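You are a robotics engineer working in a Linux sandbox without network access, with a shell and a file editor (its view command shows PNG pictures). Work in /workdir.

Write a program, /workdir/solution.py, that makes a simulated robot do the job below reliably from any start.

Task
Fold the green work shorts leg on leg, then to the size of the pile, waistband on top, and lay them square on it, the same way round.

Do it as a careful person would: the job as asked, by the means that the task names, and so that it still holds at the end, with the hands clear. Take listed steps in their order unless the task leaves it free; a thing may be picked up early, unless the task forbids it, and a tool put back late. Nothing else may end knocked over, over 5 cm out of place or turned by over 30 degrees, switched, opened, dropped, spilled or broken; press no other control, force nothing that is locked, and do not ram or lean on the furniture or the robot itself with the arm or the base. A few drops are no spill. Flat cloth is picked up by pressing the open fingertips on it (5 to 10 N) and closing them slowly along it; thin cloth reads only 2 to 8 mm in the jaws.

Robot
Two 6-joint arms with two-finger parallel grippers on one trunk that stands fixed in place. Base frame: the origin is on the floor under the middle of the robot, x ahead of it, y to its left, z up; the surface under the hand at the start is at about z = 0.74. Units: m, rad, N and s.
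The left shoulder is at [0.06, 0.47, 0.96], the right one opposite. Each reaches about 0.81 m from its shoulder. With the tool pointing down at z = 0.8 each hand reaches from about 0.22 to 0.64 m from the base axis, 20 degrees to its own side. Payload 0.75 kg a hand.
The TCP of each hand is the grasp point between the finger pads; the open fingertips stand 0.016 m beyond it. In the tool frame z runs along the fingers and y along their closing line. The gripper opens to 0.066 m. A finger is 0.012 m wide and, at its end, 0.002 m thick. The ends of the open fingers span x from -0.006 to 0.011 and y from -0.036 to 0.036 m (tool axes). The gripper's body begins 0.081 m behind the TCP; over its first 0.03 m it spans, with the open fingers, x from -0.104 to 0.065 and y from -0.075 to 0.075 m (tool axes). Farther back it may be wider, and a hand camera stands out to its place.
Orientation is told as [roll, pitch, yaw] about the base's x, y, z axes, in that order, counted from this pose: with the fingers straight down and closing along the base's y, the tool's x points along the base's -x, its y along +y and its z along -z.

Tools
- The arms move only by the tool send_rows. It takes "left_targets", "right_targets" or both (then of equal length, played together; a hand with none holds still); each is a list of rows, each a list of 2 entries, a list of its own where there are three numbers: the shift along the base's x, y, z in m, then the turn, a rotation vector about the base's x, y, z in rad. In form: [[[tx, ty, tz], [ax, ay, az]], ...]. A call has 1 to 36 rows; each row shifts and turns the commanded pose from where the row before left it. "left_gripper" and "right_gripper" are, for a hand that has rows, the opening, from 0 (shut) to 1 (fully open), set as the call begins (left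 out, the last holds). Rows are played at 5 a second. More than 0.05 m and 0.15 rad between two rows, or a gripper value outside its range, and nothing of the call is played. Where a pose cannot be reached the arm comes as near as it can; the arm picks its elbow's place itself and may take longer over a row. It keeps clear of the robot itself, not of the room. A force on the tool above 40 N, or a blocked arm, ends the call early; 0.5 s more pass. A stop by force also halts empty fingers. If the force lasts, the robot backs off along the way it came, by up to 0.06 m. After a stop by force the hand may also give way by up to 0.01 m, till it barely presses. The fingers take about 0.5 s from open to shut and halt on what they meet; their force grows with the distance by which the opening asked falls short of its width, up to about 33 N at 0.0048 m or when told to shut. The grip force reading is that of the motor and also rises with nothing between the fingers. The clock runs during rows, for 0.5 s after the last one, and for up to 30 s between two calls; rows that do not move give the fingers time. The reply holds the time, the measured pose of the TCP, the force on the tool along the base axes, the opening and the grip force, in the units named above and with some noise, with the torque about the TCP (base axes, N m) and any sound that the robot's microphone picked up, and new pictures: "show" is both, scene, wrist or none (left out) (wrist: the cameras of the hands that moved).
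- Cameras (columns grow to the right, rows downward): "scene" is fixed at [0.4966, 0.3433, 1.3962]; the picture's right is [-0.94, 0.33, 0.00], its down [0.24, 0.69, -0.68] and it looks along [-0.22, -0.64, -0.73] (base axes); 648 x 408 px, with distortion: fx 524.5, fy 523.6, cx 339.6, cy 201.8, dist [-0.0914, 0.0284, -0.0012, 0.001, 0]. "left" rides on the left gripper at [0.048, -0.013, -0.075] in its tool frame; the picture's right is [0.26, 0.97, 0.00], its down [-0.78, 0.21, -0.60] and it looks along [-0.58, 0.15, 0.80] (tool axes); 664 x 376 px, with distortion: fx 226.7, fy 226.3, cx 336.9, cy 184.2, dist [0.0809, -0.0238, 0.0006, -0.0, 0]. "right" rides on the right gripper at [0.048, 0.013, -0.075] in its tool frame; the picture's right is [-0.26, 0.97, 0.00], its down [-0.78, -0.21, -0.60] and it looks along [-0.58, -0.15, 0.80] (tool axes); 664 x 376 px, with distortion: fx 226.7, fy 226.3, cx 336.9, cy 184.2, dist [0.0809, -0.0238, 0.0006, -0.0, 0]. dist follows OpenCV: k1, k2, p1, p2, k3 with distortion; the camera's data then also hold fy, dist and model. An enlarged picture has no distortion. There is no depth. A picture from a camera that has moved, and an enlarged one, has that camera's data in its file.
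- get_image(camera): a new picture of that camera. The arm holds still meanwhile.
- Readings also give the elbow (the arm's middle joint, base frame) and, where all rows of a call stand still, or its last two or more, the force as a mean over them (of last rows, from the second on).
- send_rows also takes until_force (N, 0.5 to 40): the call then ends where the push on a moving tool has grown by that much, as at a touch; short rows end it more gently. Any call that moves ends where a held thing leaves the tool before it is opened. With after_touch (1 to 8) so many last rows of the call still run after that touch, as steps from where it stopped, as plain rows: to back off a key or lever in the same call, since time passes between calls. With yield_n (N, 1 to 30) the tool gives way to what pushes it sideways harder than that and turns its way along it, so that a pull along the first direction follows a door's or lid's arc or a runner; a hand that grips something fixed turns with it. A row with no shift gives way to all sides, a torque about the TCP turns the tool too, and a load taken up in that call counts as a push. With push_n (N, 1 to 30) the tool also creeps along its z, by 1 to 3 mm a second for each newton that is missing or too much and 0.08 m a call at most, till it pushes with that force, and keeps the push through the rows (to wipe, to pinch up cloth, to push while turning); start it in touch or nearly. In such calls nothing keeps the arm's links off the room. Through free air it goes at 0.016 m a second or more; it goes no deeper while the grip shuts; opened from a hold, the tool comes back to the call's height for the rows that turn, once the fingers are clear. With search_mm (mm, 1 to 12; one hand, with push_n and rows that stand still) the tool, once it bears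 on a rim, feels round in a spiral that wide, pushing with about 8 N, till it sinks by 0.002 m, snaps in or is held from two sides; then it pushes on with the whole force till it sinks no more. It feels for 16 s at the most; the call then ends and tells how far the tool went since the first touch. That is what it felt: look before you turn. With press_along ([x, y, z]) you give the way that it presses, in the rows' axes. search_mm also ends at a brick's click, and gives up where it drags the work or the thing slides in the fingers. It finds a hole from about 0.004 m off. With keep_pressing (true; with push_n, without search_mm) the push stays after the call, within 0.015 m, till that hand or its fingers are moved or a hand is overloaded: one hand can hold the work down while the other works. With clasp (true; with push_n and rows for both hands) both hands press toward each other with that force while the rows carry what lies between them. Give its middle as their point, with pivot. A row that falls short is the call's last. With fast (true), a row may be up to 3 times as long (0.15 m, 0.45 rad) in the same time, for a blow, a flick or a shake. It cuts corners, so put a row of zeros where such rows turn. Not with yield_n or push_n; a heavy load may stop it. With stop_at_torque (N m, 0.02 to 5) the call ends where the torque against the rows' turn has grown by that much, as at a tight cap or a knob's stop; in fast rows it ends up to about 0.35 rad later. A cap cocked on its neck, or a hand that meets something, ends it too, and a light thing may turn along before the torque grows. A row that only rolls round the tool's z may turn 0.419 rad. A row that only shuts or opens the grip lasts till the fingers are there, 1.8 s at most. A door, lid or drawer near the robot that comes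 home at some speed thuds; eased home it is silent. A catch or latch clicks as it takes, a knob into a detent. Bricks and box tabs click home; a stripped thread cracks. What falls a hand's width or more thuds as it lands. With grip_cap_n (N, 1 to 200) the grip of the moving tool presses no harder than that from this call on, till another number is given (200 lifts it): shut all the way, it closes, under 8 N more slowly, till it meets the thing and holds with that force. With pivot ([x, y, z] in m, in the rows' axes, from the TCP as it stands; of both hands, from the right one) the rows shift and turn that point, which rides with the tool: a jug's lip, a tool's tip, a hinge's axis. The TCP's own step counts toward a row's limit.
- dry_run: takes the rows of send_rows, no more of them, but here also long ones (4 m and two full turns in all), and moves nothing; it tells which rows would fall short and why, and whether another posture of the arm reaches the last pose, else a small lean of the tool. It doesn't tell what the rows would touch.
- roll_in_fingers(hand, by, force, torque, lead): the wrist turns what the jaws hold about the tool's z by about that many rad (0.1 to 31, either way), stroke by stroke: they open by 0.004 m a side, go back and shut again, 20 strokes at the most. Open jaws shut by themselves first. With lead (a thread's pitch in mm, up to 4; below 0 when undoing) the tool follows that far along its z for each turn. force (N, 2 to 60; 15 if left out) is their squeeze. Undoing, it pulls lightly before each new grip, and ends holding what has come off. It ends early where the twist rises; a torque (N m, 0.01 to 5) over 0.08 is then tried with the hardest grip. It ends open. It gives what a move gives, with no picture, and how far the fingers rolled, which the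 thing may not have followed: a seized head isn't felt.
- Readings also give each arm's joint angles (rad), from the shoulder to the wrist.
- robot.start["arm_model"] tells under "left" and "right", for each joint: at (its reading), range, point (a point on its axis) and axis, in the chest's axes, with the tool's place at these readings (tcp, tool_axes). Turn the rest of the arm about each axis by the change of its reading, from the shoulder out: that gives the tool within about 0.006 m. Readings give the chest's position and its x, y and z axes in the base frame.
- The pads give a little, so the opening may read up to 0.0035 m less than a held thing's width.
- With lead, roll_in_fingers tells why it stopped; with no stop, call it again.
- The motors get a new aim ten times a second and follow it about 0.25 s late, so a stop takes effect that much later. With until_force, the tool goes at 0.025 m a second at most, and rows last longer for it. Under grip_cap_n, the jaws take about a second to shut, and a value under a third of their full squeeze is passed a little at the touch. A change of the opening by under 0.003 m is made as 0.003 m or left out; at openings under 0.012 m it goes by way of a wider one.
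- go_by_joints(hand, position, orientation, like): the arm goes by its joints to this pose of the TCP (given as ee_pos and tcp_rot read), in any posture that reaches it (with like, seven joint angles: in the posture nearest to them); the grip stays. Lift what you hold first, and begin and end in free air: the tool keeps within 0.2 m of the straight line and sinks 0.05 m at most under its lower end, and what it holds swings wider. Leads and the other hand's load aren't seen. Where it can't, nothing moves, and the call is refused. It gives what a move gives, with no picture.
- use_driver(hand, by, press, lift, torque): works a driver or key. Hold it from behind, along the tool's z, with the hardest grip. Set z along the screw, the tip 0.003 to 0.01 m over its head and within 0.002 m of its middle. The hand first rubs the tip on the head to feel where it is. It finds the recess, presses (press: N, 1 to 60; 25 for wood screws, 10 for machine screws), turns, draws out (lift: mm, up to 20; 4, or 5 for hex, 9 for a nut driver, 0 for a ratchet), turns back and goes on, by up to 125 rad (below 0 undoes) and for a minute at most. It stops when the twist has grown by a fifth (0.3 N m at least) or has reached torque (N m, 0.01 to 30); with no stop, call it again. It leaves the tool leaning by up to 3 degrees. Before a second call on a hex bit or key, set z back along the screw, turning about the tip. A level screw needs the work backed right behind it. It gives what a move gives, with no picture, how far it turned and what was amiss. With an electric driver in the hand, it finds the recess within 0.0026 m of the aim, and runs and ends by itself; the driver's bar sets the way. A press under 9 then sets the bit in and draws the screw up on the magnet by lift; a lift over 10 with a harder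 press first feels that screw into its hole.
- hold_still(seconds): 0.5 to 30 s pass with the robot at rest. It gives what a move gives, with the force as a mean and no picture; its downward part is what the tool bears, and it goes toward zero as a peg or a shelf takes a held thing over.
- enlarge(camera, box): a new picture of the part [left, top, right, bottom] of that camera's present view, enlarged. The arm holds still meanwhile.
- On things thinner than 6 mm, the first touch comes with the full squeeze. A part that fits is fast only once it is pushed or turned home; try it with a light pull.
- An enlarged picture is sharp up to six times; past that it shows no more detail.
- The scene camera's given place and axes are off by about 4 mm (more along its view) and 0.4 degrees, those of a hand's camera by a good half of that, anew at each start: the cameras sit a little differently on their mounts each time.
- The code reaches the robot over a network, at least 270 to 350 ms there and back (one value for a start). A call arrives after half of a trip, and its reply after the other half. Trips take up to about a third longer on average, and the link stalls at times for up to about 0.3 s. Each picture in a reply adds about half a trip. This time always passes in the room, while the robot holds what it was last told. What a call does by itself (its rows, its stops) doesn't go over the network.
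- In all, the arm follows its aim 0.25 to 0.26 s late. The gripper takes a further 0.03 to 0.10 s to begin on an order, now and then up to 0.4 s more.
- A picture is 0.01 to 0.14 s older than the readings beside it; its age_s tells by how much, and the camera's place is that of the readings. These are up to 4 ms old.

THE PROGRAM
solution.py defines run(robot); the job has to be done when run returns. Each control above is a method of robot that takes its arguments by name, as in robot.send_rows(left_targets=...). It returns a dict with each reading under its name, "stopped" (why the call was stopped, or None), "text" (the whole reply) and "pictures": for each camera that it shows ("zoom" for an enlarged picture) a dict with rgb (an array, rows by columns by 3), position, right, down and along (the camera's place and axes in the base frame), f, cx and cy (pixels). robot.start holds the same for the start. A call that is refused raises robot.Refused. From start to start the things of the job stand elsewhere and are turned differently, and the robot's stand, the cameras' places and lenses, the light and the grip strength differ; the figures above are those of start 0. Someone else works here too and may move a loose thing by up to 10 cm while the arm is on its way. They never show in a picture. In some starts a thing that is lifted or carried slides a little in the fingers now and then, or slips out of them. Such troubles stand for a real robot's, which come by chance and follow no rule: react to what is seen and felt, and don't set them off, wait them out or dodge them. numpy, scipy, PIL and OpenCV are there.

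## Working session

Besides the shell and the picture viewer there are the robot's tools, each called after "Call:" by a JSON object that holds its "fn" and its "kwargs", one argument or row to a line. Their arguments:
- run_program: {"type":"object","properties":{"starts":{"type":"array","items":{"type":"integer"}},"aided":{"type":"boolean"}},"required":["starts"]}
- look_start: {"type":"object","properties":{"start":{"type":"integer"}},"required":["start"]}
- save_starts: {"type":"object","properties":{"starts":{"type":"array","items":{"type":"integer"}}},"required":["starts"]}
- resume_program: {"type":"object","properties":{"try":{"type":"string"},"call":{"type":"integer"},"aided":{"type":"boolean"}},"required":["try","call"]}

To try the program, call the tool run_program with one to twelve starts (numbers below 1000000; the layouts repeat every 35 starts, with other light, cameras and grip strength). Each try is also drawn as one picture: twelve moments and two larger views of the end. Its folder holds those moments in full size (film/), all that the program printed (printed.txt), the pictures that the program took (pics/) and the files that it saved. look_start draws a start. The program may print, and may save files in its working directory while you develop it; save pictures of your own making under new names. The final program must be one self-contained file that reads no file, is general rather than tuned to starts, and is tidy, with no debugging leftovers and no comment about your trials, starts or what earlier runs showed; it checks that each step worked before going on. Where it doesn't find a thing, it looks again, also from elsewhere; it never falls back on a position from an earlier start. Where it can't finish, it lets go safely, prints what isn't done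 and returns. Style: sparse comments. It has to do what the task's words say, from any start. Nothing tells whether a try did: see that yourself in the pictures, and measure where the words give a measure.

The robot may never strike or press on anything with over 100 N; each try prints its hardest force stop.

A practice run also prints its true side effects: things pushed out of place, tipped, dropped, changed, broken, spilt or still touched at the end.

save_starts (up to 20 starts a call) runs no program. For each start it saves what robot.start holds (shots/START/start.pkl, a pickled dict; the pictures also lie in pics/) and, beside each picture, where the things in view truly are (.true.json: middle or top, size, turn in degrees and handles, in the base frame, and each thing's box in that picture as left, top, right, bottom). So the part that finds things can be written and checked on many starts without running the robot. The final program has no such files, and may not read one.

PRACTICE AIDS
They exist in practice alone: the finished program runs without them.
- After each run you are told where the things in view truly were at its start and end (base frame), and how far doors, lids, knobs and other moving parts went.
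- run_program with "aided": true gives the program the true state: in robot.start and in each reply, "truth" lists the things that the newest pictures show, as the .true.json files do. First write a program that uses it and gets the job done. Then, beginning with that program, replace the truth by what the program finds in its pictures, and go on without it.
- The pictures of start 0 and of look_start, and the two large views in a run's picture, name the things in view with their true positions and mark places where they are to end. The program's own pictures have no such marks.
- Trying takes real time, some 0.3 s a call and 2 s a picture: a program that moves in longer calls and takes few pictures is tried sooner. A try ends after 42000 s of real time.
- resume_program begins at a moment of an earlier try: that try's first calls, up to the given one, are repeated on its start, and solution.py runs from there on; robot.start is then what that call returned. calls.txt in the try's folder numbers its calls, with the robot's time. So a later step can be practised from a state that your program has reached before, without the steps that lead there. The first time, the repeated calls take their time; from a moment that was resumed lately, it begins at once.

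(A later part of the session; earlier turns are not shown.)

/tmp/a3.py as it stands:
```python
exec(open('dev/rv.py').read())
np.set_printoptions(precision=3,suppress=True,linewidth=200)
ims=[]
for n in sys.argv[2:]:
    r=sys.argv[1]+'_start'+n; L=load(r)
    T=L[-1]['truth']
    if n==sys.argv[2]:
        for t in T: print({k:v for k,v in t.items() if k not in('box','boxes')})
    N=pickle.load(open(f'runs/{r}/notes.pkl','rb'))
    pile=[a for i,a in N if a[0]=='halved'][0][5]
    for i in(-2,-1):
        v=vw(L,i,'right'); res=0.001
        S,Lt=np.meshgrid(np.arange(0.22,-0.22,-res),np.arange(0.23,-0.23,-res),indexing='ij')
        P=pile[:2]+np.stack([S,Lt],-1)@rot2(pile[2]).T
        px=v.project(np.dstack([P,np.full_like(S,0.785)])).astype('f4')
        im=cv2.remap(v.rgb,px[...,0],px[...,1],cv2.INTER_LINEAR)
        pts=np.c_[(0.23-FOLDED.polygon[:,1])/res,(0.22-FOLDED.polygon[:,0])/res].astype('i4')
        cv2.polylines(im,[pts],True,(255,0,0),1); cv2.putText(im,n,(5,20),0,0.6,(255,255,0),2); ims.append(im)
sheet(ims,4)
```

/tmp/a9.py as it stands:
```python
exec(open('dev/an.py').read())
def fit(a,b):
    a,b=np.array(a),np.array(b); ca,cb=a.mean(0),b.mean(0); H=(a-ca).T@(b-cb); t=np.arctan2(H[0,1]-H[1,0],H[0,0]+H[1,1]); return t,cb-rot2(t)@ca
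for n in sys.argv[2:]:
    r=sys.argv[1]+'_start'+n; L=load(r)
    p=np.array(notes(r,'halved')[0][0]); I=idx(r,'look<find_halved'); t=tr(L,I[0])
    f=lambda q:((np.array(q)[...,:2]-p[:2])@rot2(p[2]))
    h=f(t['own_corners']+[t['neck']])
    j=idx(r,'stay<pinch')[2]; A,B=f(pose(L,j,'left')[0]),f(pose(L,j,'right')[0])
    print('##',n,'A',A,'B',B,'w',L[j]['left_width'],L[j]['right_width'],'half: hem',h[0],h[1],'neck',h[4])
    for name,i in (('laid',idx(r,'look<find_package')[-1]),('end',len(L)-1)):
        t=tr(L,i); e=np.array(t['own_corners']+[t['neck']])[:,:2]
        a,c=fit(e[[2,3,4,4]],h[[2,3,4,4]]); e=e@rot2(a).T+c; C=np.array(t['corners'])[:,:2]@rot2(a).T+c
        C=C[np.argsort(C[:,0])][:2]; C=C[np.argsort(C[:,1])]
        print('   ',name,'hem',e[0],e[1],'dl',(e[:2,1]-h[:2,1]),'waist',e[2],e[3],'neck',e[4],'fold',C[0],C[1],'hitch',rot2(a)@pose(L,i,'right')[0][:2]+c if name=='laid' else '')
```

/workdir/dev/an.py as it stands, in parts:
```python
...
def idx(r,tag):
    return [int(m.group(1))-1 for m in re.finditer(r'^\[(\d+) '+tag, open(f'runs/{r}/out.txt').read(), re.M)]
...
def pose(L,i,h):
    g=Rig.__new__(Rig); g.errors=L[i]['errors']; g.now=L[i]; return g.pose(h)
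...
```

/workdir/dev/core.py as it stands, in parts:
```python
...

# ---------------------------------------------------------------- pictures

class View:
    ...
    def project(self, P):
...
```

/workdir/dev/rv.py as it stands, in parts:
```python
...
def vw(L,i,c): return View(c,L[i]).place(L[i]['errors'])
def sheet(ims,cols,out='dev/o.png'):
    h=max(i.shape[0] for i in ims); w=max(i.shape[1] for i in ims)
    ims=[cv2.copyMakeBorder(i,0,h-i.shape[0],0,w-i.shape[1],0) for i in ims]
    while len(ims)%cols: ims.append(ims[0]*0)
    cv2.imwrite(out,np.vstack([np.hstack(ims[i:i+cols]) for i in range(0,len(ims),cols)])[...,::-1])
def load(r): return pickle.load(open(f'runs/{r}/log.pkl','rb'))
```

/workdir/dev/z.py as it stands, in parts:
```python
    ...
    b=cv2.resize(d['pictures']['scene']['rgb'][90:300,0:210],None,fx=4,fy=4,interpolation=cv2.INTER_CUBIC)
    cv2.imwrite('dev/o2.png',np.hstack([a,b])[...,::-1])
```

```bash
cd /workdir && cat dev/rv.py; ls runs | tail -14; cat runs/016_start10/out.txt | cut -c1-230
```

```text
import sys,pickle
exec(open('dev/core.py').read())
def rect(v,z,x0,x1,y0,y1,res=0.001):
    X,Y=np.meshgrid(np.arange(x1,x0,-res),np.arange(y1,y0,-res),indexing='ij')
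    px=v.project(np.stack([X,Y,np.full_like(X,z)],-1)).astype('f4')
    return cv2.remap(v.rgb,px[...,0],px[...,1],cv2.INTER_LINEAR)
def vw(L,i,c): return View(c,L[i]).place(L[i]['errors'])
def sheet(ims,cols,out='dev/o.png'):
    h=max(i.shape[0] for i in ims); w=max(i.shape[1] for i in ims)
    ims=[cv2.copyMakeBorder(i,0,h-i.shape[0],0,w-i.shape[1],0) for i in ims]
    while len(ims)%cols: ims.append(ims[0]*0)
    cv2.imwrite(out,np.vstack([np.hstack(ims[i:i+cols]) for i in range(0,len(ims),cols)])[...,::-1])
def load(r): return pickle.load(open(f'runs/{r}/log.pkl','rb'))
015_start386
015_start71
016_start0
016_start10
016_start15
016_start16
016_start17
016_start19
016_start20
016_start26
016_start28
016_start31
016_start33
016_start5
10 {'extra': 0.0, 'roll': 0, 'off': -0.003, 'length': 0.27}
[1 look<survey] t=2.5 wall=13  
    l [0.359 0.252 0.932] [-49.6  -9.6  -0.4] err [-1.  2.  2.] [ 0.5 -0.4 -0.4] F [-8.8, 7.4, -3.2] Tx 0.02 w 0.066
    r [ 0.357 -0.1    0.938] [ 49.8 -10.1   1.2] err [-3. -0.  8.] [-1.3  0.1 -0. ] F [-0.2, 0.2, 4.3] Tx -0.1 w 0.066
    T [[0.23, 0.437, 0.746], [0.23, -0.197, 0.746], [0.71, -0.079, 0.747], [0.709, 0.314, 0.751]] neck [0.71, 0.12, 0.742] top 0.758 open 1.0
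[2 look<survey] t=5.7 wall=30  
    r [ 0.379 -0.45   1.036] [ -0.2 -16.6   1.2] err [-1. -0. -4.] [-1.2  1.6 -0.2] F [-0.2, 0.6, -5.5] Tx -0.08 w 0.066
    T [[0.23, 0.437, 0.746], [0.23, -0.197, 0.746], [0.71, -0.079, 0.747], [0.709, 0.314, 0.751]] neck [0.71, 0.12, 0.742] top 0.758 open 1.0
== survey [0.2338, 0.1227, 0.0001] [0.5492, -0.4195, 0.29] 0.9695
[3 hover<stroke] t=9.1 wall=43  
    l [0.49  0.324 0.777] [-11.5   0.1  -0.2] err [-4.  1.  5.] [ 0.2 -0.1  0.6] F [-6.6, 1.3, 2.3] Tx -0.1 w 0.0
    r [ 0.429 -0.085  0.776] [-11.1  -0.4  -0.1] err [-5. -8.  4.] [0.1 0.4 0.1] F [-9.0, -11.1, 2.0] Tx 0.16 w 0.0
[4 press<stroke] t=11.2 wall=126  
    l [0.494 0.323 0.743] [-10.6   0.2  -0.1] err [ 0.  0. -3.] [ 0.1 -0.2 -0.4] F [-9.2, 4.1, 9.6] Tx 0.04 w 0.0
    r [ 0.436 -0.075  0.744] [-11.2   0.4   0.9] err [ 3.  2. -2.] [-0.9 -0.4  0.2] F [-10.2, -11.5, 8.9] Tx 0.01 w 0.0
[5 stroke<slide] t=12.9 wall=239  
    l [0.407 0.338 0.743] [11.6  0.9 -0.2] err [9. 1. 8.] [ 0.2 -1.  -0.6] F [11.9, -3.6, 4.8] Tx -0.07 w 0.0
    r [ 0.49  -0.051  0.745] [11.2  3.1  2.7] err [-2.  4.  9.] [-0.8 -0.1 -0.1] F [-13.9, -13.5, 8.5] Tx 0.12 w 0.0
[6 rise<stroke] t=14.4 wall=321  
    l [0.394 0.342 0.809] [11.5 -1.2  1.2] err [-4.  4. -6.] [-1.2  1.2 -0.5] F [-1.1, 0.9, -6.9] Tx 0.07 w 0.0
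    r [ 0.489 -0.057  0.793] [11.2  1.2  1.5] err [ -4.  -1. -24.] [ 0.5  1.9 -0.1] F [-1.6, -1.3, -6.0] Tx -0.13 w 0.0
[7 look<find_flat] t=16.6 wall=353  
    l [0.569 0.245 0.952] [22.5  8.   0.3] err [3. 2. 2.] [-0.4  0.  -0.5] F [-19.3, 10.4, -3.9] Tx 0.22 w 0.066
    r [0.328 0.042 0.929] [19.8 -3.6  9.3] err [  4.   3. -21.] [1.  1.3 0.7] F [-0.7, -1.3, -5.0] Tx -0.12 w 0.066
    T [[0.201, 0.425, 0.744], [0.33, -0.227, 0.742], [0.744, 0.032, 0.745], [0.612, 0.404, 0.75]] neck [0.678, 0.22, 0.742] top 0.783 open 0.96
== flat [0.2276, 0.0633, 0.3446] [0.5847, 0.6992] [0.2289, 0.1105, 0.0965] [0.4592, 0.6018] [0.2399, 0.0802, 0.2954] [0.7449, 0.7971]
[8 hover<stroke] t=19.6 wall=360  
    l [0.329 0.289 0.783] [20.4  1.1  0.2] err [ 7.  0. 11.] [-0.2 -1.1 -0.7] F [1.7, -0.8, 3.6] Tx -0.15 w 0.0
    r [ 0.395 -0.044  0.78 ] [19.8  0.4  1.1] err [1. 4. 8.] [-1.1 -0.4 -0.1] F [1.7, 2.9, 3.7] Tx 0.04 w 0.0
[9 press<stroke] t=21.6 wall=417  
    l [0.322 0.287 0.742] [19.5 -0.2 -0.5] err [-0. -2. -4.] [0.5 0.2 0.2] F [2.1, -1.5, 12.7] Tx -0.2 w 0.0
    r [ 0.393 -0.049  0.744] [20.  -0.   0.2] err [-1. -1. -2.] [-0.2  0.  -0.2] F [-9.6, -12.1, 9.0] Tx -0.09 w 0.0
[10 stroke<close_legs] t=23.7 wall=522  
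    l [0.336 0.231 0.742] [19.7 -0.5 -0. ] err [-3.  3.  8.] [0.  0.5 0. ] F [-7.2, 8.1, 7.8] Tx 0.16 w 0.0
    r [0.382 0.007 0.744] [19.5  0.2  0. ] err [ 4. -5.  8.] [-0.  -0.2  0.2] F [-9.2, -17.2, 6.5] Tx -0.19 w 0.0
[11 rise<stroke] t=25.0 wall=565  
    l [0.332 0.234 0.806] [19.6 -1.5  1.7] err [-7.  6. -8.] [-1.7  1.5  0.2] F [-0.8, 1.0, -6.7] Tx 0.2 w 0.0
    r [0.375 0.003 0.794] [20.  -2.1 -1.7] err [ -2.  -9. -22.] [ 1.7  2.1 -0.2] F [-0.5, -1.9, -5.2] Tx -0.08 w 0.0
[12 take_hems<run] t=27.5 wall=573  
    l [0.437 0.353 0.922] [79.1 -4.9  2. ] err [-6. -0. -8.] [-2.  -0.1  0.5] F [-1.8, 0.4, -5.4] Tx 0.25 w 0.066
[13 hover<take_hems] t=29.7 wall=580  
    r [0.263 0.103 0.78 ] [29.8  8.  -0.1] err [ 1. -2.  7.] [ 0.   0.  -0.1] F [2.4, 3.7, 3.4] Tx 0.1 w 0.0658
    T [[0.208, 0.37, 0.742], [0.296, -0.167, 0.742], [0.739, 0.031, 0.745], [0.611, 0.404, 0.75]] neck [0.678, 0.22, 0.742] top 0.783 open 0.89
== corners [0.2525, 0.074] [0.247, 0.1109] {'left': [0.2627, 0.0415, 0.2445], 'right': [0.2424, 0.1446, 0.1942]}
[14 press<pinch] t=31.9 wall=626  
    r [0.265 0.102 0.745] [25.9  6.8  0.4] err [-0.  4. -2.] [-0.4 -0.8 -0.1] F [-7.0, -19.0, 14.5] Tx 0.18 w 0.066
[15 stay<pinch] t=37.8 wall=868  
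    r [0.269 0.102 0.745] [25.7  7.3  0.6] err [4. 4. 8.] [-0.6 -1.3  0.1] F [1.0, -1.5, 11.5] Tx -0.02 w 0.0065
    T [[0.198, 0.347, 0.748], [0.269, -0.144, 0.743], [0.732, 0.028, 0.745], [0.611, 0.404, 0.75]] neck [0.678, 0.22, 0.742] top 0.783 open 0.86
[16 take_hems<run] t=39.4 wall=926  
    r [0.269 0.094 0.801] [25.7  6.1 -0.7] err [ -3.  -6. -36.] [ 2.3  1.8 -0.1] F [1.4, 5.3, -6.2] Tx -0.12 w 0.0063
    l [0.439 0.353 0.926] [79.3 -5.   1.5] err [-3.  0. -4.] [-1.5  0.   0.3] F [0.9, -1.4, -3.1] Tx 0.13 w 0.066
    T [[0.188, 0.319, 0.749], [0.265, -0.142, 0.745], [0.73, 0.027, 0.745], [0.605, 0.401, 0.751]] neck [0.678, 0.22, 0.742] top 0.816 open 0.85
== hems 0.0063 0.0216
[17 hover<fold_legs] t=43.0 wall=1053  
    l [0.639 0.211 0.774] [19.8 22.9  0.4] err [-4.  2.  1.] [-0.4  1.1  0.1] F [-2.0, 2.1, 3.0] Tx -0.17 w 0.066
    T [[0.188, 0.317, 0.748], [0.264, -0.141, 0.746], [0.729, 0.027, 0.745], [0.605, 0.401, 0.75]] neck [0.678, 0.22, 0.742] top 0.82 open 0.84
[18 press<pinch] t=45.0 wall=1122  
    l [0.646 0.209 0.746] [19.2 24.8 -0.3] err [ 3. -1. -1.] [ 0.5 -0.8  0.3] F [-12.5, 7.5, 12.7] Tx -0.47 w 0.066
[19 stay<pinch] t=47.3 wall=1207  
    l [0.648 0.207 0.746] [19.5 25.1 -0.7] err [ 5. -2.  8.] [ 0.7 -1.1 -0.1] F [-14.4, 8.9, 9.7] Tx 0.1 w 0.0067
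    T [[0.187, 0.315, 0.748], [0.266, -0.139, 0.745], [0.726, 0.039, 0.746], [0.63, 0.372, 0.75]] neck [0.68, 0.211, 0.765] top 0.822 open 0.82
== span 0.3934 0.4245
[20 play<fold_legs] t=51.6 wall=1354  
    l [0.628 0.202 1.021] [ 83.4  -7.5 -25.6] err [  2. -11. -36.] [-3.3 -1.4  0.4] F [-0.2, -2.8, -6.4] Tx 0.19 w 0.0066
    r [ 0.565 -0.198  1.047] [ 81.3   9.2 -13.5] err [ -3.   9. -10.] [-1.8 -0.2 -0.3] F [-1.1, 1.9, 0.0] Tx -0.25 w 0.0053
    T [[0.514, -0.252, 0.802], [0.543, -0.268, 0.809], [0.662, 0.208, 0.841], [0.62, 0.219, 0.853]] neck [0.642, 0.235, 1.023] top 1.058 open 0.13
[21 play<fold_legs] t=55.0 wall=1444  
    l [0.327 0.251 0.755] [82.3  0.9 -0. ] err [ 3. -4.  1.] [ 0.  -0.9 -0.3] F [5.3, -7.2, -0.1] Tx -0.12 w 0.0067
    r [ 0.268 -0.159  0.758] [81.7  1.1  0.3] err [3. 6. 4.] [-0.3 -1.1  0.3] F [2.3, 6.2, 5.4] Tx 0.06 w 0.0053
    T [[0.494, -0.239, 0.742], [0.496, -0.249, 0.751], [0.51, 0.243, 0.757], [0.483, 0.242, 0.746]] neck [0.335, 0.283, 0.757] top 0.781 open 0.47
[22 stay<fold_legs] t=57.6 wall=1498  
    l [0.325 0.25  0.754] [82.2  0.4 -0.1] err [ 1. -6. -0.] [ 0.1 -0.4 -0.2] F [1.1, -2.5, 0.9] Tx -0.21 w 0.0529
    r [ 0.264 -0.163  0.753] [82.1  0.5  0.5] err [-1.  2. -1.] [-0.5 -0.5 -0.1] F [1.4, 1.2, 4.1] Tx -0.11 w 0.0526
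[23 rise<fold_legs] t=59.0 wall=1519  
    l [0.32  0.257 0.833] [81.9  2.   1.1] err [ -4.   1. -11.] [-1.1 -2.   0.1] F [-0.4, 1.1, -6.2] Tx 0.13 w 0.0529
    r [ 0.261 -0.169  0.829] [81.7 -1.2  1.4] err [ -4.  -4. -15.] [-1.4  1.2  0.3] F [0.8, -1.2, -5.6] Tx 0.03 w 0.0526
[24 look<find_halved] t=62.3 wall=1529  
    l [0.379 0.145 0.987] [ -4.5 -14.7  -0.1] err [ 1. -2. -3.] [ 0.2 -0.3 -0.5] F [-14.4, 11.5, -5.5] Tx 0.06 w 0.066
    r [ 0.41  -0.145  0.984] [ 84.7 -14.8   0.9] err [-2.  3. -6.] [-0.9 -0.3  0. ] F [-11.5, -12.9, -4.7] Tx 0.09 w 0.0657
    T [[0.495, -0.239, 0.742], [0.498, -0.249, 0.747], [0.51, 0.243, 0.757], [0.482, 0.242, 0.745]] neck [0.32, 0.283, 0.754] top 0.769 open 0.51
[25 look<find_halved] t=66.3 wall=1540  
    l [0.415 0.203 0.988] [-94.7 -14.5  -1.3] err [ 2. -1. -2.] [ 1.3 -0.5  0. ] F [-8.4, 8.3, -3.7] Tx -0.13 w 0.066
    r [ 0.52  -0.425  1.035] [ 17.2 -15.   -0.5] err [-0.  3. -5.] [-0.6  0.4 -0.4] F [-19.5, -2.1, -7.7] Tx -0.03 w 0.0657
    T [[0.495, -0.239, 0.742], [0.498, -0.249, 0.747], [0.51, 0.243, 0.757], [0.482, 0.242, 0.745]] neck [0.32, 0.283, 0.754] top 0.769 open 0.51
[26 look<find_halved] t=70.2 wall=1550  
    l [0.483 0.067 0.985] [175.5 -13.6  -1. ] err [ 2.  0. -5.] [ 1.2 -1.6 -0.2] F [-0.4, 2.5, 1.7] Tx 0.09 w 0.066
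    r [ 0.504 -0.338  1.035] [ 96.2 -11.4   1. ] err [-0.  1. -5.] [-1.1 -0.6  0.2] F [-9.7, -4.0, -2.9] Tx -0.04 w 0.0657
    T [[0.495, -0.239, 0.742], [0.498, -0.249, 0.747], [0.51, 0.243, 0.757], [0.482, 0.242, 0.745]] neck [0.32, 0.283, 0.754] top 0.769 open 0.51
== halved [0.198, -0.1686, 1.3248] [0.912, 0.7344] [[-0.0036, 0.0453], [-0.0059, -0.0497], [-0.0122, 0.1258], [-0.0038, 0.0378], [-0.0053, -0.0303], [-0.0023, -0.032]] pile [0.551, -0.4153, 0.2898] 0.9838
== across [0.2829, 0.0209] [0.4912, -0.0261] 0.2135
[27 fold_across<run] t=74.8 wall=1559  
    l [0.284 0.055 0.842] [167.    6.5  -2.8] err [  2.   4. -18.] [ 2.8 -2.5  0. ] F [6.6, -12.3, -2.4] Tx 0.22 w 0.066
    r [ 0.487 -0.098  0.873] [-12.6  10.9  -0.7] err [-4. -2. -7.] [ 0.7  0.6 -0.3] F [-11.2, -11.1, 0.1] Tx 0.18 w 0.0657
[28 hover<fold_across] t=76.5 wall=1563  
    l [0.285 0.024 0.771] [167.2   5.2  -1.6] err [ 2.  3. -2.] [ 1.6 -1.2  0. ] F [-4.0, 8.0, 2.6] Tx 0.24 w 0.066
    r [ 0.488 -0.029  0.764] [-8.9 15.5 -0.6] err [-3. -3. -9.] [0.6 0.5 0. ] F [-11.7, -15.8, 3.5] Tx 0.19 w 0.0657
    T [[0.495, -0.239, 0.742], [0.498, -0.249, 0.747], [0.51, 0.243, 0.757], [0.482, 0.242, 0.745]] neck [0.32, 0.283, 0.754] top 0.769 open 0.51
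[29 press<pinch] t=78.7 wall=1597  
    l [0.286 0.017 0.742] [167.7   3.2   0.7] err [ 3. -4. -5.] [-0.7  0.8 -0.4] F [2.8, -1.5, 12.3] Tx 0.56 w 0.066
    r [ 0.495 -0.022  0.751] [-8.4 17.2  0.8] err [4. 4. 4.] [-0.8 -1.2 -0.1] F [-11.2, -14.1, 13.3] Tx 0.33 w 0.0658
[30 pinch<fold_across] t=79.9 wall=1635  
    l [0.285 0.017 0.742] [167.5   3.2   0.4] err [ 2. -4.  8.] [-1.2  0.8 -0.2] F [-4.8, 11.0, 10.9] Tx 0.03 w 0.0658
    r [ 0.495 -0.022  0.751] [-8.6 17.   0. ] err [4. 4. 8.] [-1.  -1.  -0.1] F [-13.0, -17.7, 11.0] Tx -0.1 w 0.0658
[31 stay<pinch] t=82.3 wall=1737  
    l [0.285 0.017 0.741] [167.4   3.2   0.1] err [ 2. -4.  8.] [-0.9  0.8 -0. ] F [-1.7, 4.8, 9.5] Tx 0.16 w 0.0072
    r [ 0.495 -0.019  0.751] [-8.6 17.5  0.1] err [4. 7. 8.] [-1.1 -1.5 -0.1] F [-7.9, -10.1, 9.4] Tx -0.24 w 0.0083
    T [[0.515, -0.206, 0.742], [0.522, -0.21, 0.75], [0.501, 0.224, 0.757], [0.473, 0.228, 0.746]] neck [0.311, 0.258, 0.757] top 0.778 open 0.46
[32 play<fold_across] t=85.5 wall=1869  
    l [0.43  0.135 0.949] [142.  -14.8 -19.5] err [ -3.  -6. -18.] [-0.7 -2.4  0.9] F [10.8, -13.9, -0.8] Tx 0.01 w 0.0066
    r [0.596 0.009 0.951] [-35.4  12.   40.9] err [ -2.   6. -16.] [ 1.6 -0.8 -0.6] F [-13.6, -11.6, -4.1] Tx 0.32 w 0.0076
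    T [[0.643, -0.002, 0.764], [0.63, -0.032, 0.762], [0.606, 0.128, 0.743], [0.569, 0.132, 0.741]] neck [0.42, 0.185, 0.748] top 0.982 open 0.11
[33 play<fold_across] t=88.5 wall=1961  
    l [ 0.285 -0.031  0.761] [139.9   0.6   0. ] err [-0.  4. -1.] [-0.  -0.6  0.1] F [-5.5, 14.7, 2.8] Tx 0.25 w 0.0067
    r [ 0.451 -0.168  0.757] [-40.1   0.9  -0.4] err [ 1.  6. -5.] [ 0.4 -0.9  0.1] F [10.2, 10.7, 1.8] Tx 0.02 w 0.0076
    T [[0.589, -0.061, 0.752], [0.587, -0.074, 0.742], [0.574, 0.049, 0.761], [0.55, 0.071, 0.745]] neck [0.422, 0.169, 0.756] top 0.792 open 0.29
[34 stay<fold_across] t=90.7 wall=2052  
    l [ 0.285 -0.032  0.76 ] [139.8   0.4   0. ] err [ 0.  3. -2.] [-0.  -0.4  0.2] F [0.5, 0.7, 0.8] Tx -0.02 w 0.0529
[35 rise<fold_across] t=92.2 wall=2120  
    l [ 0.283 -0.031  0.835] [139.6   2.4  -0.6] err [ -2.   4. -27.] [ 0.6 -2.4  0.4] F [0.1, 0.7, -5.0] Tx -0.02 w 0.0529
[36 look<find_package] t=95.7 wall=2257  
    l [0.413 0.069 0.999] [-131.3  -12.5    2.3] err [-3. -5. -1.] [-0.   0.4  0.8] F [-13.0, 17.3, -8.0] Tx -0.22 w 0.066
    T [[0.588, -0.063, 0.752], [0.586, -0.075, 0.742], [0.574, 0.048, 0.761], [0.55, 0.07, 0.745]] neck [0.422, 0.168, 0.756] top 0.784 open 0.3
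[37 look<find_package] t=99.7 wall=2426  
    l [0.371 0.031 0.992] [-39.9  -0.9  -2.1] err [ 2. -3. -8.] [-1.4  2.1  0.2] F [-9.8, 14.1, -7.6] Tx 0.0 w 0.066
    T [[0.588, -0.063, 0.752], [0.586, -0.075, 0.742], [0.574, 0.048, 0.76], [0.55, 0.069, 0.745]] neck [0.422, 0.168, 0.756] top 0.784 open 0.3
== package [0.4521, -0.0264, 0.9] [0.7576, 0.6969] [[0.0007, -0.0075], [-0.0011, 0.0176], [-0.0041, 0.064], [-0.0299, -0.1262]]
== tow [-0.1128, -0.087] [[0.5778, -0.2344], [0.6525, -0.324], [0.6417, -0.4481], [0.4648, -0.5318]] [73.3585, 75.7456, 59.1898, 16.6033]
[38 lay_on_pile<run] t=102.8 wall=2522  
    r [ 0.621 -0.269  0.82 ] [-13.9   1.9   1.7] err [-1.  5. -5.] [-0.2  0.4  0.5] F [-22.6, -7.6, -1.3] Tx -0.11 w 0.0072
    l [0.361 0.071 0.986] [-46.5  22.7   1. ] err [  1.  -4. -14.] [-1.2  3.1 -0.3] F [9.2, -12.5, 1.0] Tx -0.0 w 0.066
    T [[0.694, -0.129, 0.749], [0.697, -0.143, 0.741], [0.625, -0.035, 0.759], [0.594, -0.029, 0.745]] neck [0.433, -0.009, 0.756] top 0.843 open 0.28
[39 lay_on_pile<run] t=105.6 wall=2801  
    r [ 0.663 -0.373  0.817] [-19.3   6.    3.4] err [-1.  9. -8.] [-0.5  0.2 -0.1] F [-12.0, -0.5, -1.3] Tx -0.12 w 0.0072
    l [ 0.36  -0.029  0.997] [-40.3  28.5   1.2] err [-0. -2. -3.] [-1.   1.5  0.6] F [-6.7, 14.4, -4.4] Tx 0.18 w 0.066
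    T [[0.754, -0.246, 0.753], [0.755, -0.259, 0.741], [0.724, -0.142, 0.752], [0.694, -0.127, 0.743]] neck [0.545, -0.066, 0.756] top 0.837 open 0.28
[40 lay_on_pile<run] t=108.2 wall=2983  
    r [ 0.61  -0.468  0.795] [-38.6  -1.2  -0.5] err [ -3.  12. -19.] [ 0.5  1.2 -0.7] F [21.1, 3.0, -2.4] Tx 0.01 w 0.0073
    l [ 0.362 -0.103  0.995] [-42.1  29.4   1.3] err [ 2. -3. -5.] [-1.4  1.6  0.1] F [-8.4, 22.7, -6.5] Tx 0.1 w 0.066
    T [[0.751, -0.379, 0.751], [0.746, -0.39, 0.741], [0.758, -0.277, 0.744], [0.736, -0.251, 0.741]] neck [0.629, -0.134, 0.752] top 0.817 open 0.29
[41 lay_on_pile<run] t=111.0 wall=3042  
    r [ 0.467 -0.523  0.792] [-73.1   0.4  -0.3] err [ 2.  9. -5.] [ 0.3 -0.4 -0.3] F [12.9, 1.0, -1.2] Tx 0.07 w 0.0075
    l [ 0.359 -0.106  0.972] [-58.9  29.1   0.9] err [ -1.  -6. -28.] [-0.9  3.5  0.2] F [10.2, -20.5, 2.1] Tx 0.02 w 0.066
    T [[0.639, -0.539, 0.785], [0.64, -0.537, 0.774], [0.709, -0.453, 0.779], [0.706, -0.421, 0.766]] neck [0.688, -0.261, 0.769] top 0.813 open 0.3
[42 stay<lay_on_pile] t=112.8 wall=3079  
    r [ 0.464 -0.525  0.79 ] [-73.4   0.2  -0.6] err [-1.  6. -7.] [ 0.6 -0.2  0. ] F [8.2, -0.2, -2.3] Tx 0.17 w 0.0524
[43 rise<lay_on_pile] t=114.2 wall=3098  
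    r [ 0.462 -0.527  0.883] [-73.7   0.1  -1.3] err [ -3.   5. -14.] [ 1.3 -0.1  0.3] F [-0.4, -0.6, -6.1] Tx -0.15 w 0.0524
[44 look<lay_on_pile] t=117.5 wall=3105  
    r [ 0.525 -0.418  1.039] [ 16.5 -13.7  -0.6] err [ 3.  5. -1.] [-1.2 -0.2  0.4] F [-19.7, -3.5, -8.4] Tx -0.02 w 0.066
    l [0.36  0.143 0.987] [-60.2  -2.5  -0. ] err [  0.  -7. -13.] [-0.   2.5  0.2] F [9.4, -12.7, 1.6] Tx 0.03 w 0.066
    T [[0.64, -0.54, 0.784], [0.639, -0.537, 0.773], [0.71, -0.452, 0.776], [0.705, -0.42, 0.764]] neck [0.688, -0.261, 0.769] top 0.803 open 0.31
[45 look<lay_on_pile] t=121.4 wall=3117  
    r [ 0.508 -0.329  1.039] [ 96.2 -11.2   1.8] err [ 2.  5. -1.] [-1.8 -0.8  0. ] F [-11.1, -5.8, -5.0] Tx 0.09 w 0.066
    l [0.36  0.144 0.987] [-60.2  -2.6  -0. ] err [  0.  -6. -13.] [-0.   2.6  0.2] F [8.4, -10.5, 0.3] Tx 0.04 w 0.066
    T [[0.64, -0.54, 0.784], [0.639, -0.537, 0.773], [0.71, -0.452, 0.776], [0.705, -0.42, 0.764]] neck [0.688, -0.261, 0.769] top 0.803 open 0.31
```

```bash
cd /workdir && python3 /tmp/a3.py 016 17 31 10 0 28 26 | cut -c1-600; python3 /tmp/a9.py 016 17 31 10 0 28 26 19 16 2>&1 | cut -c1-250
```

```text
{'name': 'green work shorts', 'centre': [0.465, -0.417, 0.781], 'corners': [[0.506, -0.588, 0.778], [0.644, -0.327, 0.782], [0.39, -0.273, 0.797], [0.311, -0.531, 0.787]], 'top_z': 0.813, 'own_corners': [[0.506, -0.588, 0.778], [0.486, -0.588, 0.766], [0.598, -0.517, 0.782], [0.6, -0.5, 0.769]], 'lies_open': 0.31, 'neck': [0.644, -0.327, 0.782]}
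{'name': 'folded work shorts', 'centre': [0.472, -0.42, 0.764], 'size': [0.317, 0.278, 0.016], 'yaw': -92.0, 'tilt': 0, 'foot_top_z': [0.756, 0.772]}
{'name': 'folded work shorts', 'centre': [0.452, -0.419, 0.748], 'size': [0.317, 0.278, 0.016], 'yaw': -94.0, 'tilt': 0, 'foot_top_z': [0.737, 0.758]}
## 17 A [ 0.204 -0.041] B [ 0.215 -0.254] w 0.0078 0.007 half: hem [ 0.001 -0.297] [ 0.002 -0.311] neck [ 0.478 -0.002]
    laid hem [ 0.406 -0.291] [ 0.385 -0.294] dl [0.006 0.017] waist [ 0.482 -0.197] [ 0.478 -0.182] neck [ 0.478 -0.002] fold [ 0.228 -0.292] [ 0.225 -0.007] hitch [ 0.236 -0.246]
    end hem [ 0.41 -0.29] [ 0.391 -0.295] dl [0.008 0.017] waist [ 0.481 -0.198] [ 0.479 -0.181] neck [ 0.478 -0.002] fold [ 0.207 -0.283] [ 0.218 -0.014] hitch 
## 31 A [ 0.205 -0.038] B [ 0.213 -0.252] w 0.007 0.0086 half: hem [ 0.006 -0.291] [-0.003 -0.311] neck [ 0.466 -0.006]
    laid hem [ 0.402 -0.285] [ 0.389 -0.306] dl [0.005 0.006] waist [ 0.474 -0.198] [ 0.474 -0.159] neck [ 0.466 -0.008] fold [ 0.222 -0.298] [ 0.207 -0.014] hitch [ 0.23  -0.253]
    end hem [ 0.398 -0.287] [ 0.394 -0.3  ] dl [0.003 0.011] waist [ 0.475 -0.198] [ 0.473 -0.16 ] neck [ 0.466 -0.007] fold [ 0.22  -0.304] [ 0.201 -0.018] hitch 
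## 10 A [ 0.201 -0.039] B [ 0.217 -0.252] w 0.0072 0.0083 half: hem [ 0.004 -0.305] [-0.005 -0.311] neck [ 0.468 -0.008]
    laid hem [ 0.394 -0.285] [ 0.384 -0.291] dl [0.02 0.02] waist [ 0.471 -0.203] [ 0.472 -0.172] neck [ 0.467 -0.01 ] fold [ 0.217 -0.288] [0.207 0.   ] hitch [ 0.225 -0.245]
    end hem [ 0.395 -0.284] [ 0.394 -0.281] dl [0.021 0.029] waist [ 0.473 -0.203] [ 0.47 -0.17] neck [ 0.467 -0.011] fold [ 0.204 -0.289] [ 0.199 -0.004] hitch 
## 0 A [ 0.201 -0.042] B [ 0.214 -0.253] w 0.009 0.0067 half: hem [-0.003 -0.29 ] [ 0.001 -0.313] neck [ 0.468 -0.002]
    laid hem [ 0.412 -0.26 ] [ 0.384 -0.285] dl [0.031 0.028] waist [ 0.474 -0.194] [ 0.467 -0.176] neck [ 0.468 -0.001] fold [ 0.218 -0.282] [ 0.2   -0.007] hitch [ 0.227 -0.244]
    end hem [ 0.412 -0.26 ] [ 0.393 -0.278] dl [0.031 0.035] waist [ 0.473 -0.195] [ 0.469 -0.176] neck [ 0.468 -0.001] fold [ 0.211 -0.284] [ 0.196 -0.006] hitch 
## 28 A [ 0.195 -0.043] B [ 0.213 -0.251] w 0.0077 0.0077 half: hem [-0.005 -0.294] [-0.006 -0.307] neck [ 0.467 -0.003]
    laid hem [ 0.385 -0.285] [ 0.365 -0.303] dl [0.01  0.003] waist [ 0.472 -0.191] [ 0.469 -0.18 ] neck [ 0.467 -0.005] fold [ 0.212 -0.294] [ 0.198 -0.009] hitch [ 0.228 -0.249]
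    end hem [ 0.399 -0.279] [ 0.383 -0.293] dl [0.016 0.014] waist [ 0.472 -0.195] [ 0.469 -0.178] neck [ 0.467 -0.004] fold [ 0.211 -0.293] [ 0.192 -0.015] hitch 
## 26 A [ 0.201 -0.044] B [ 0.219 -0.248] w 0.0078 0.007 half: hem [-0.002 -0.276] [ 0.016 -0.313] neck [0.474 0.001]
    laid hem [ 0.424 -0.266] [ 0.389 -0.286] dl [0.01  0.027] waist [ 0.48  -0.192] [ 0.478 -0.179] neck [0.474 0.001] fold [ 0.221 -0.276] [ 0.209 -0.005] hitch [ 0.231 -0.244]
    end hem [ 0.425 -0.266] [ 0.394 -0.28 ] dl [0.01  0.033] waist [ 0.48  -0.193] [ 0.478 -0.178] neck [0.474 0.001] fold [ 0.221 -0.281] [ 0.208 -0.004] hitch 
## 19 A [ 0.205 -0.041] B [ 0.22  -0.256] w 0.0071 0.0084 half: hem [-0.011 -0.279] [ 0.004 -0.315] neck [ 0.472 -0.006]
    laid hem [ 0.398 -0.253] [ 0.392 -0.291] dl [0.026 0.024] waist [ 0.474 -0.203] [ 0.469 -0.162] neck [ 0.471 -0.01 ] fold [ 0.217 -0.279] [ 0.211 -0.005] hitch [ 0.23  -0.247]
    end hem [ 0.425 -0.247] [ 0.388 -0.283] dl [0.032 0.032] waist [ 0.472 -0.199] [ 0.472 -0.163] neck [ 0.471 -0.012] fold [ 0.221 -0.282] [ 0.216 -0.005] hitch 
Traceback (most recent call last):
  File "/tmp/a9.py", line 9, in <module>
    j=idx(r,'stay<pinch')[2]; A,B=f(pose(L,j,'left')[0]),f(pose(L,j,'right')[0])
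      ~~~~~~~~~~~~~~~~~~~^^^
IndexError: list index out of range
```

View /workdir/dev/o.png

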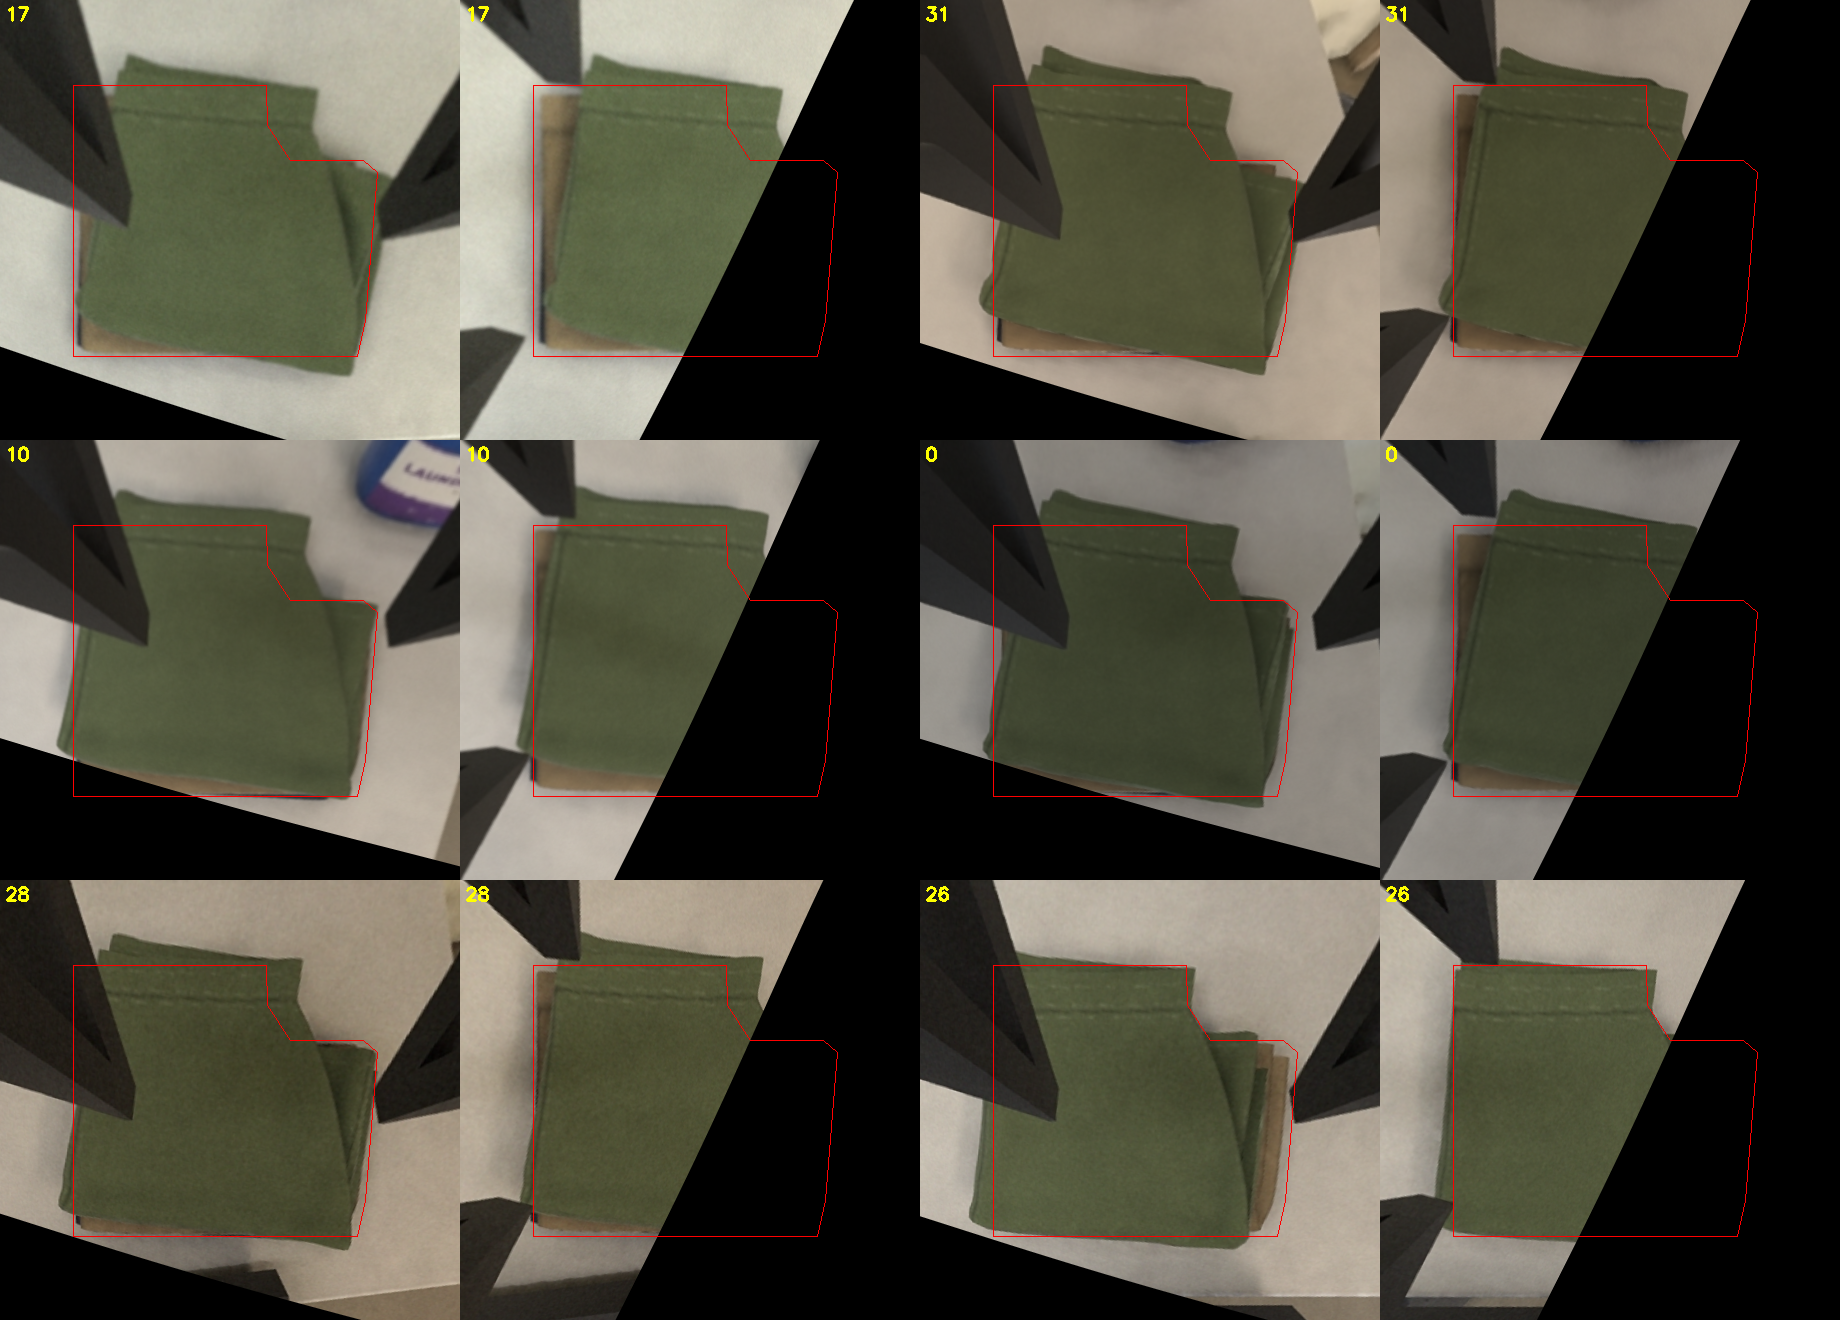

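```bash
cd /workdir && cat > /tmp/c1.py <<'E'
exec(open('dev/an.py').read())
ims=[];ims2=[]
for n in '33 5 15 20 16 17 19 31 10 0 28 26'.split():
    r='016_start'+n; L=load(r)
    cc=idx(r,'take_hems<run')[-1]
    im=L[cc]['pictures']['right']['rgb'][100:,130:560].copy(); cv2.putText(im,n,(5,20),0,0.6,(255,255,0),2); ims.append(im)
    v=vw(L,cc,'left'); p=pose(L,cc,'right')[0]; c=v.project(p[None])[0].astype(int)
    v2=vw(L,cc,'scene'); c2=v2.project(p[None])[0].astype(int)
    a=cv2.getRectSubPix(v.rgb,(140,140),tuple(map(float,c))); b=cv2.getRectSubPix(v2.rgb,(140,140),tuple(map(float,c2)))
    im=cv2.resize(np.hstack([a,b]),None,fx=1.6,fy=1.6); cv2.putText(im,n,(5,20),0,0.6,(255,255,0),2); ims2.append(im)
sheet(ims,4); sheet(ims2,4,'dev/o2.png')
E
python3 /tmp/c1.py
```

```text
(no output)
```

View /workdir/dev/o.png

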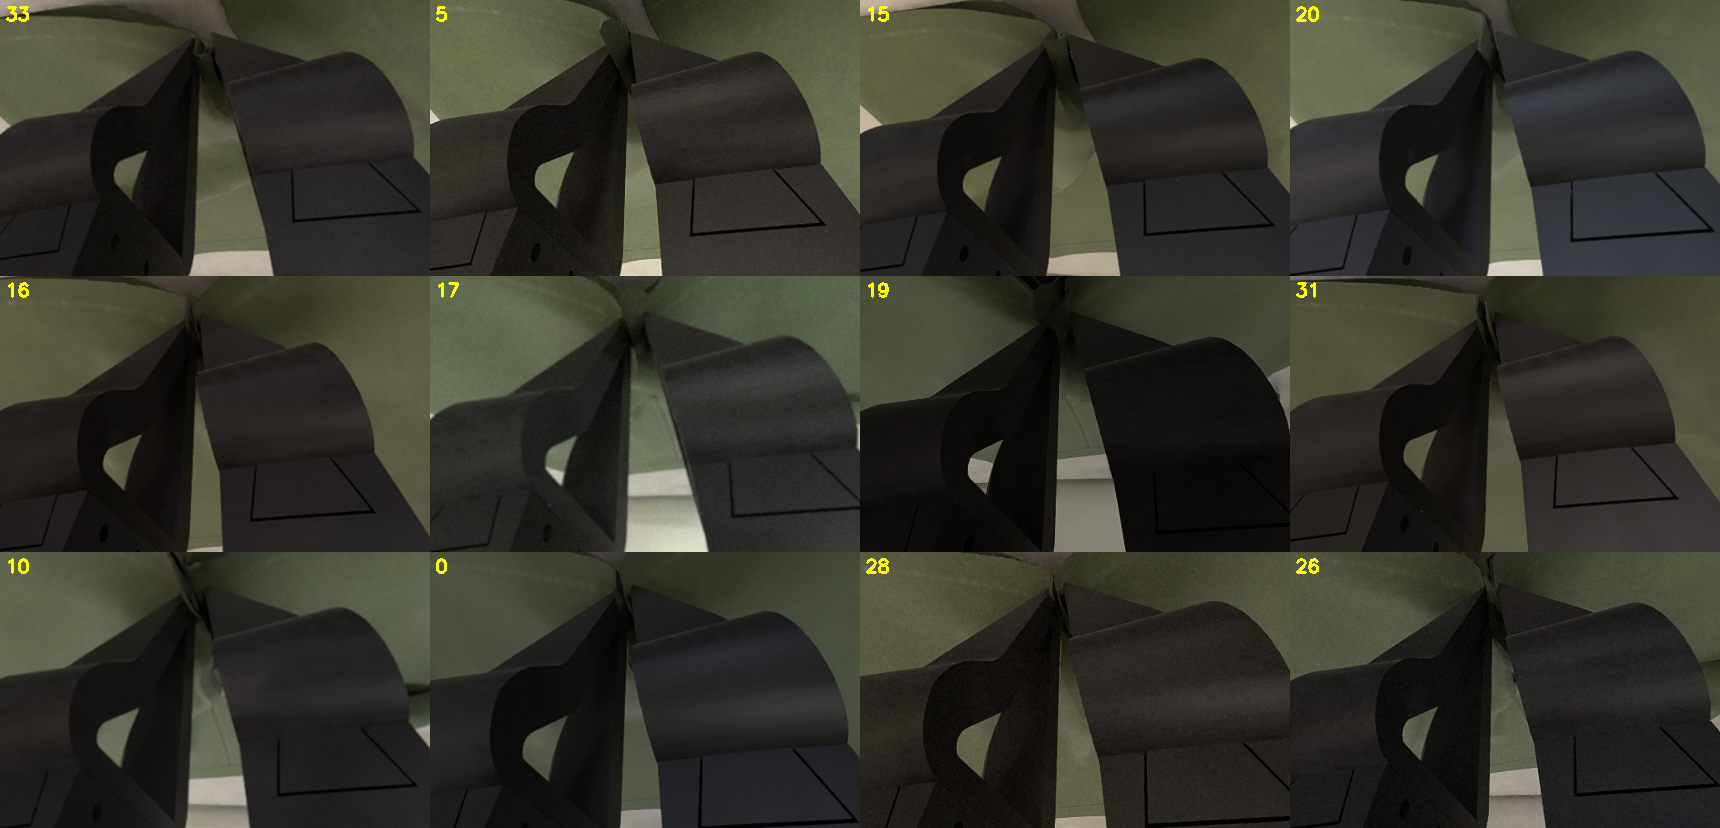

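View /workdir/dev/o2.png

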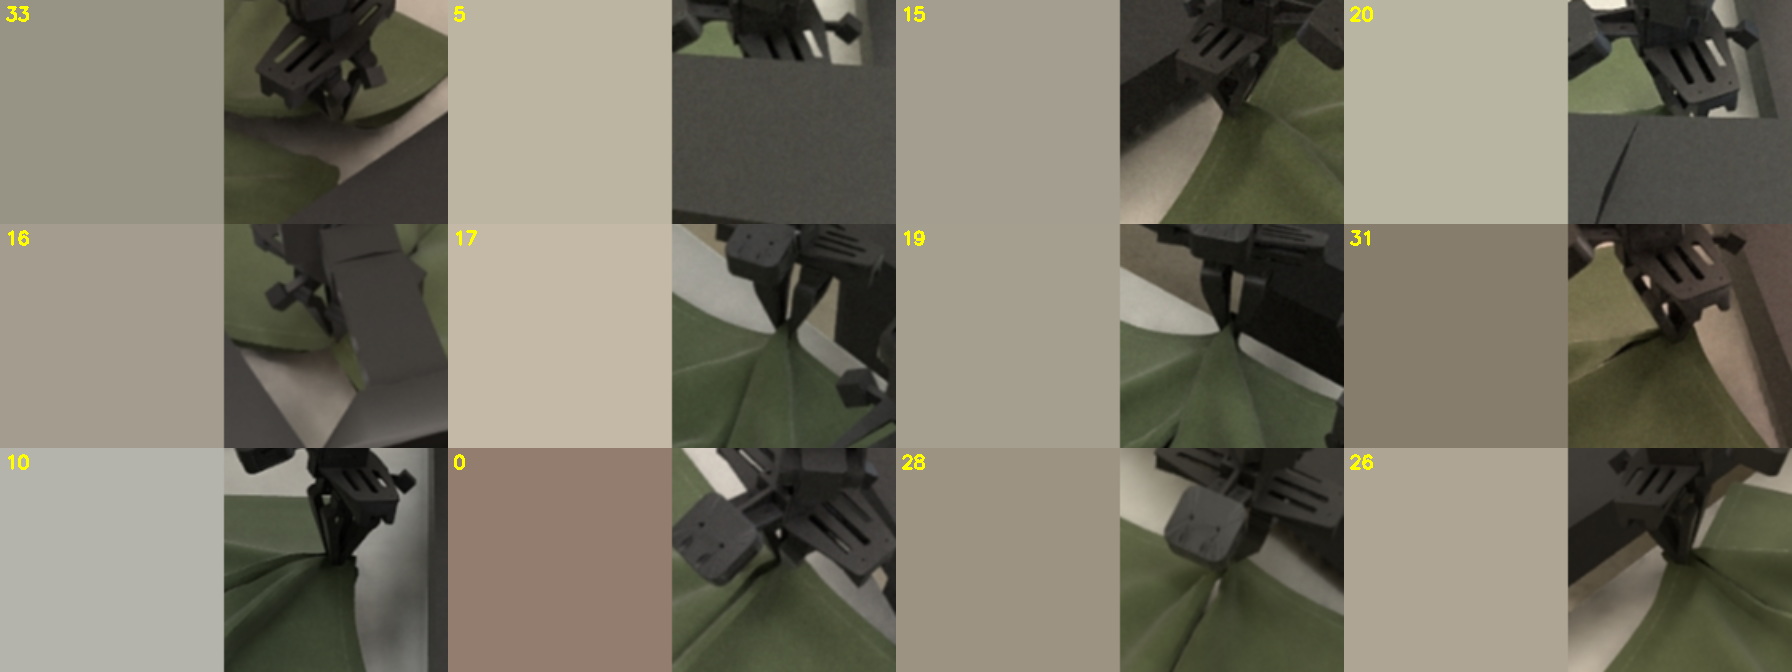

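```bash
cd /workdir && sed -i 's/\[100:,130:560\]/[:200,110:560]/' /tmp/c1.py && python3 /tmp/c1.py
```

```text
(no output)
```

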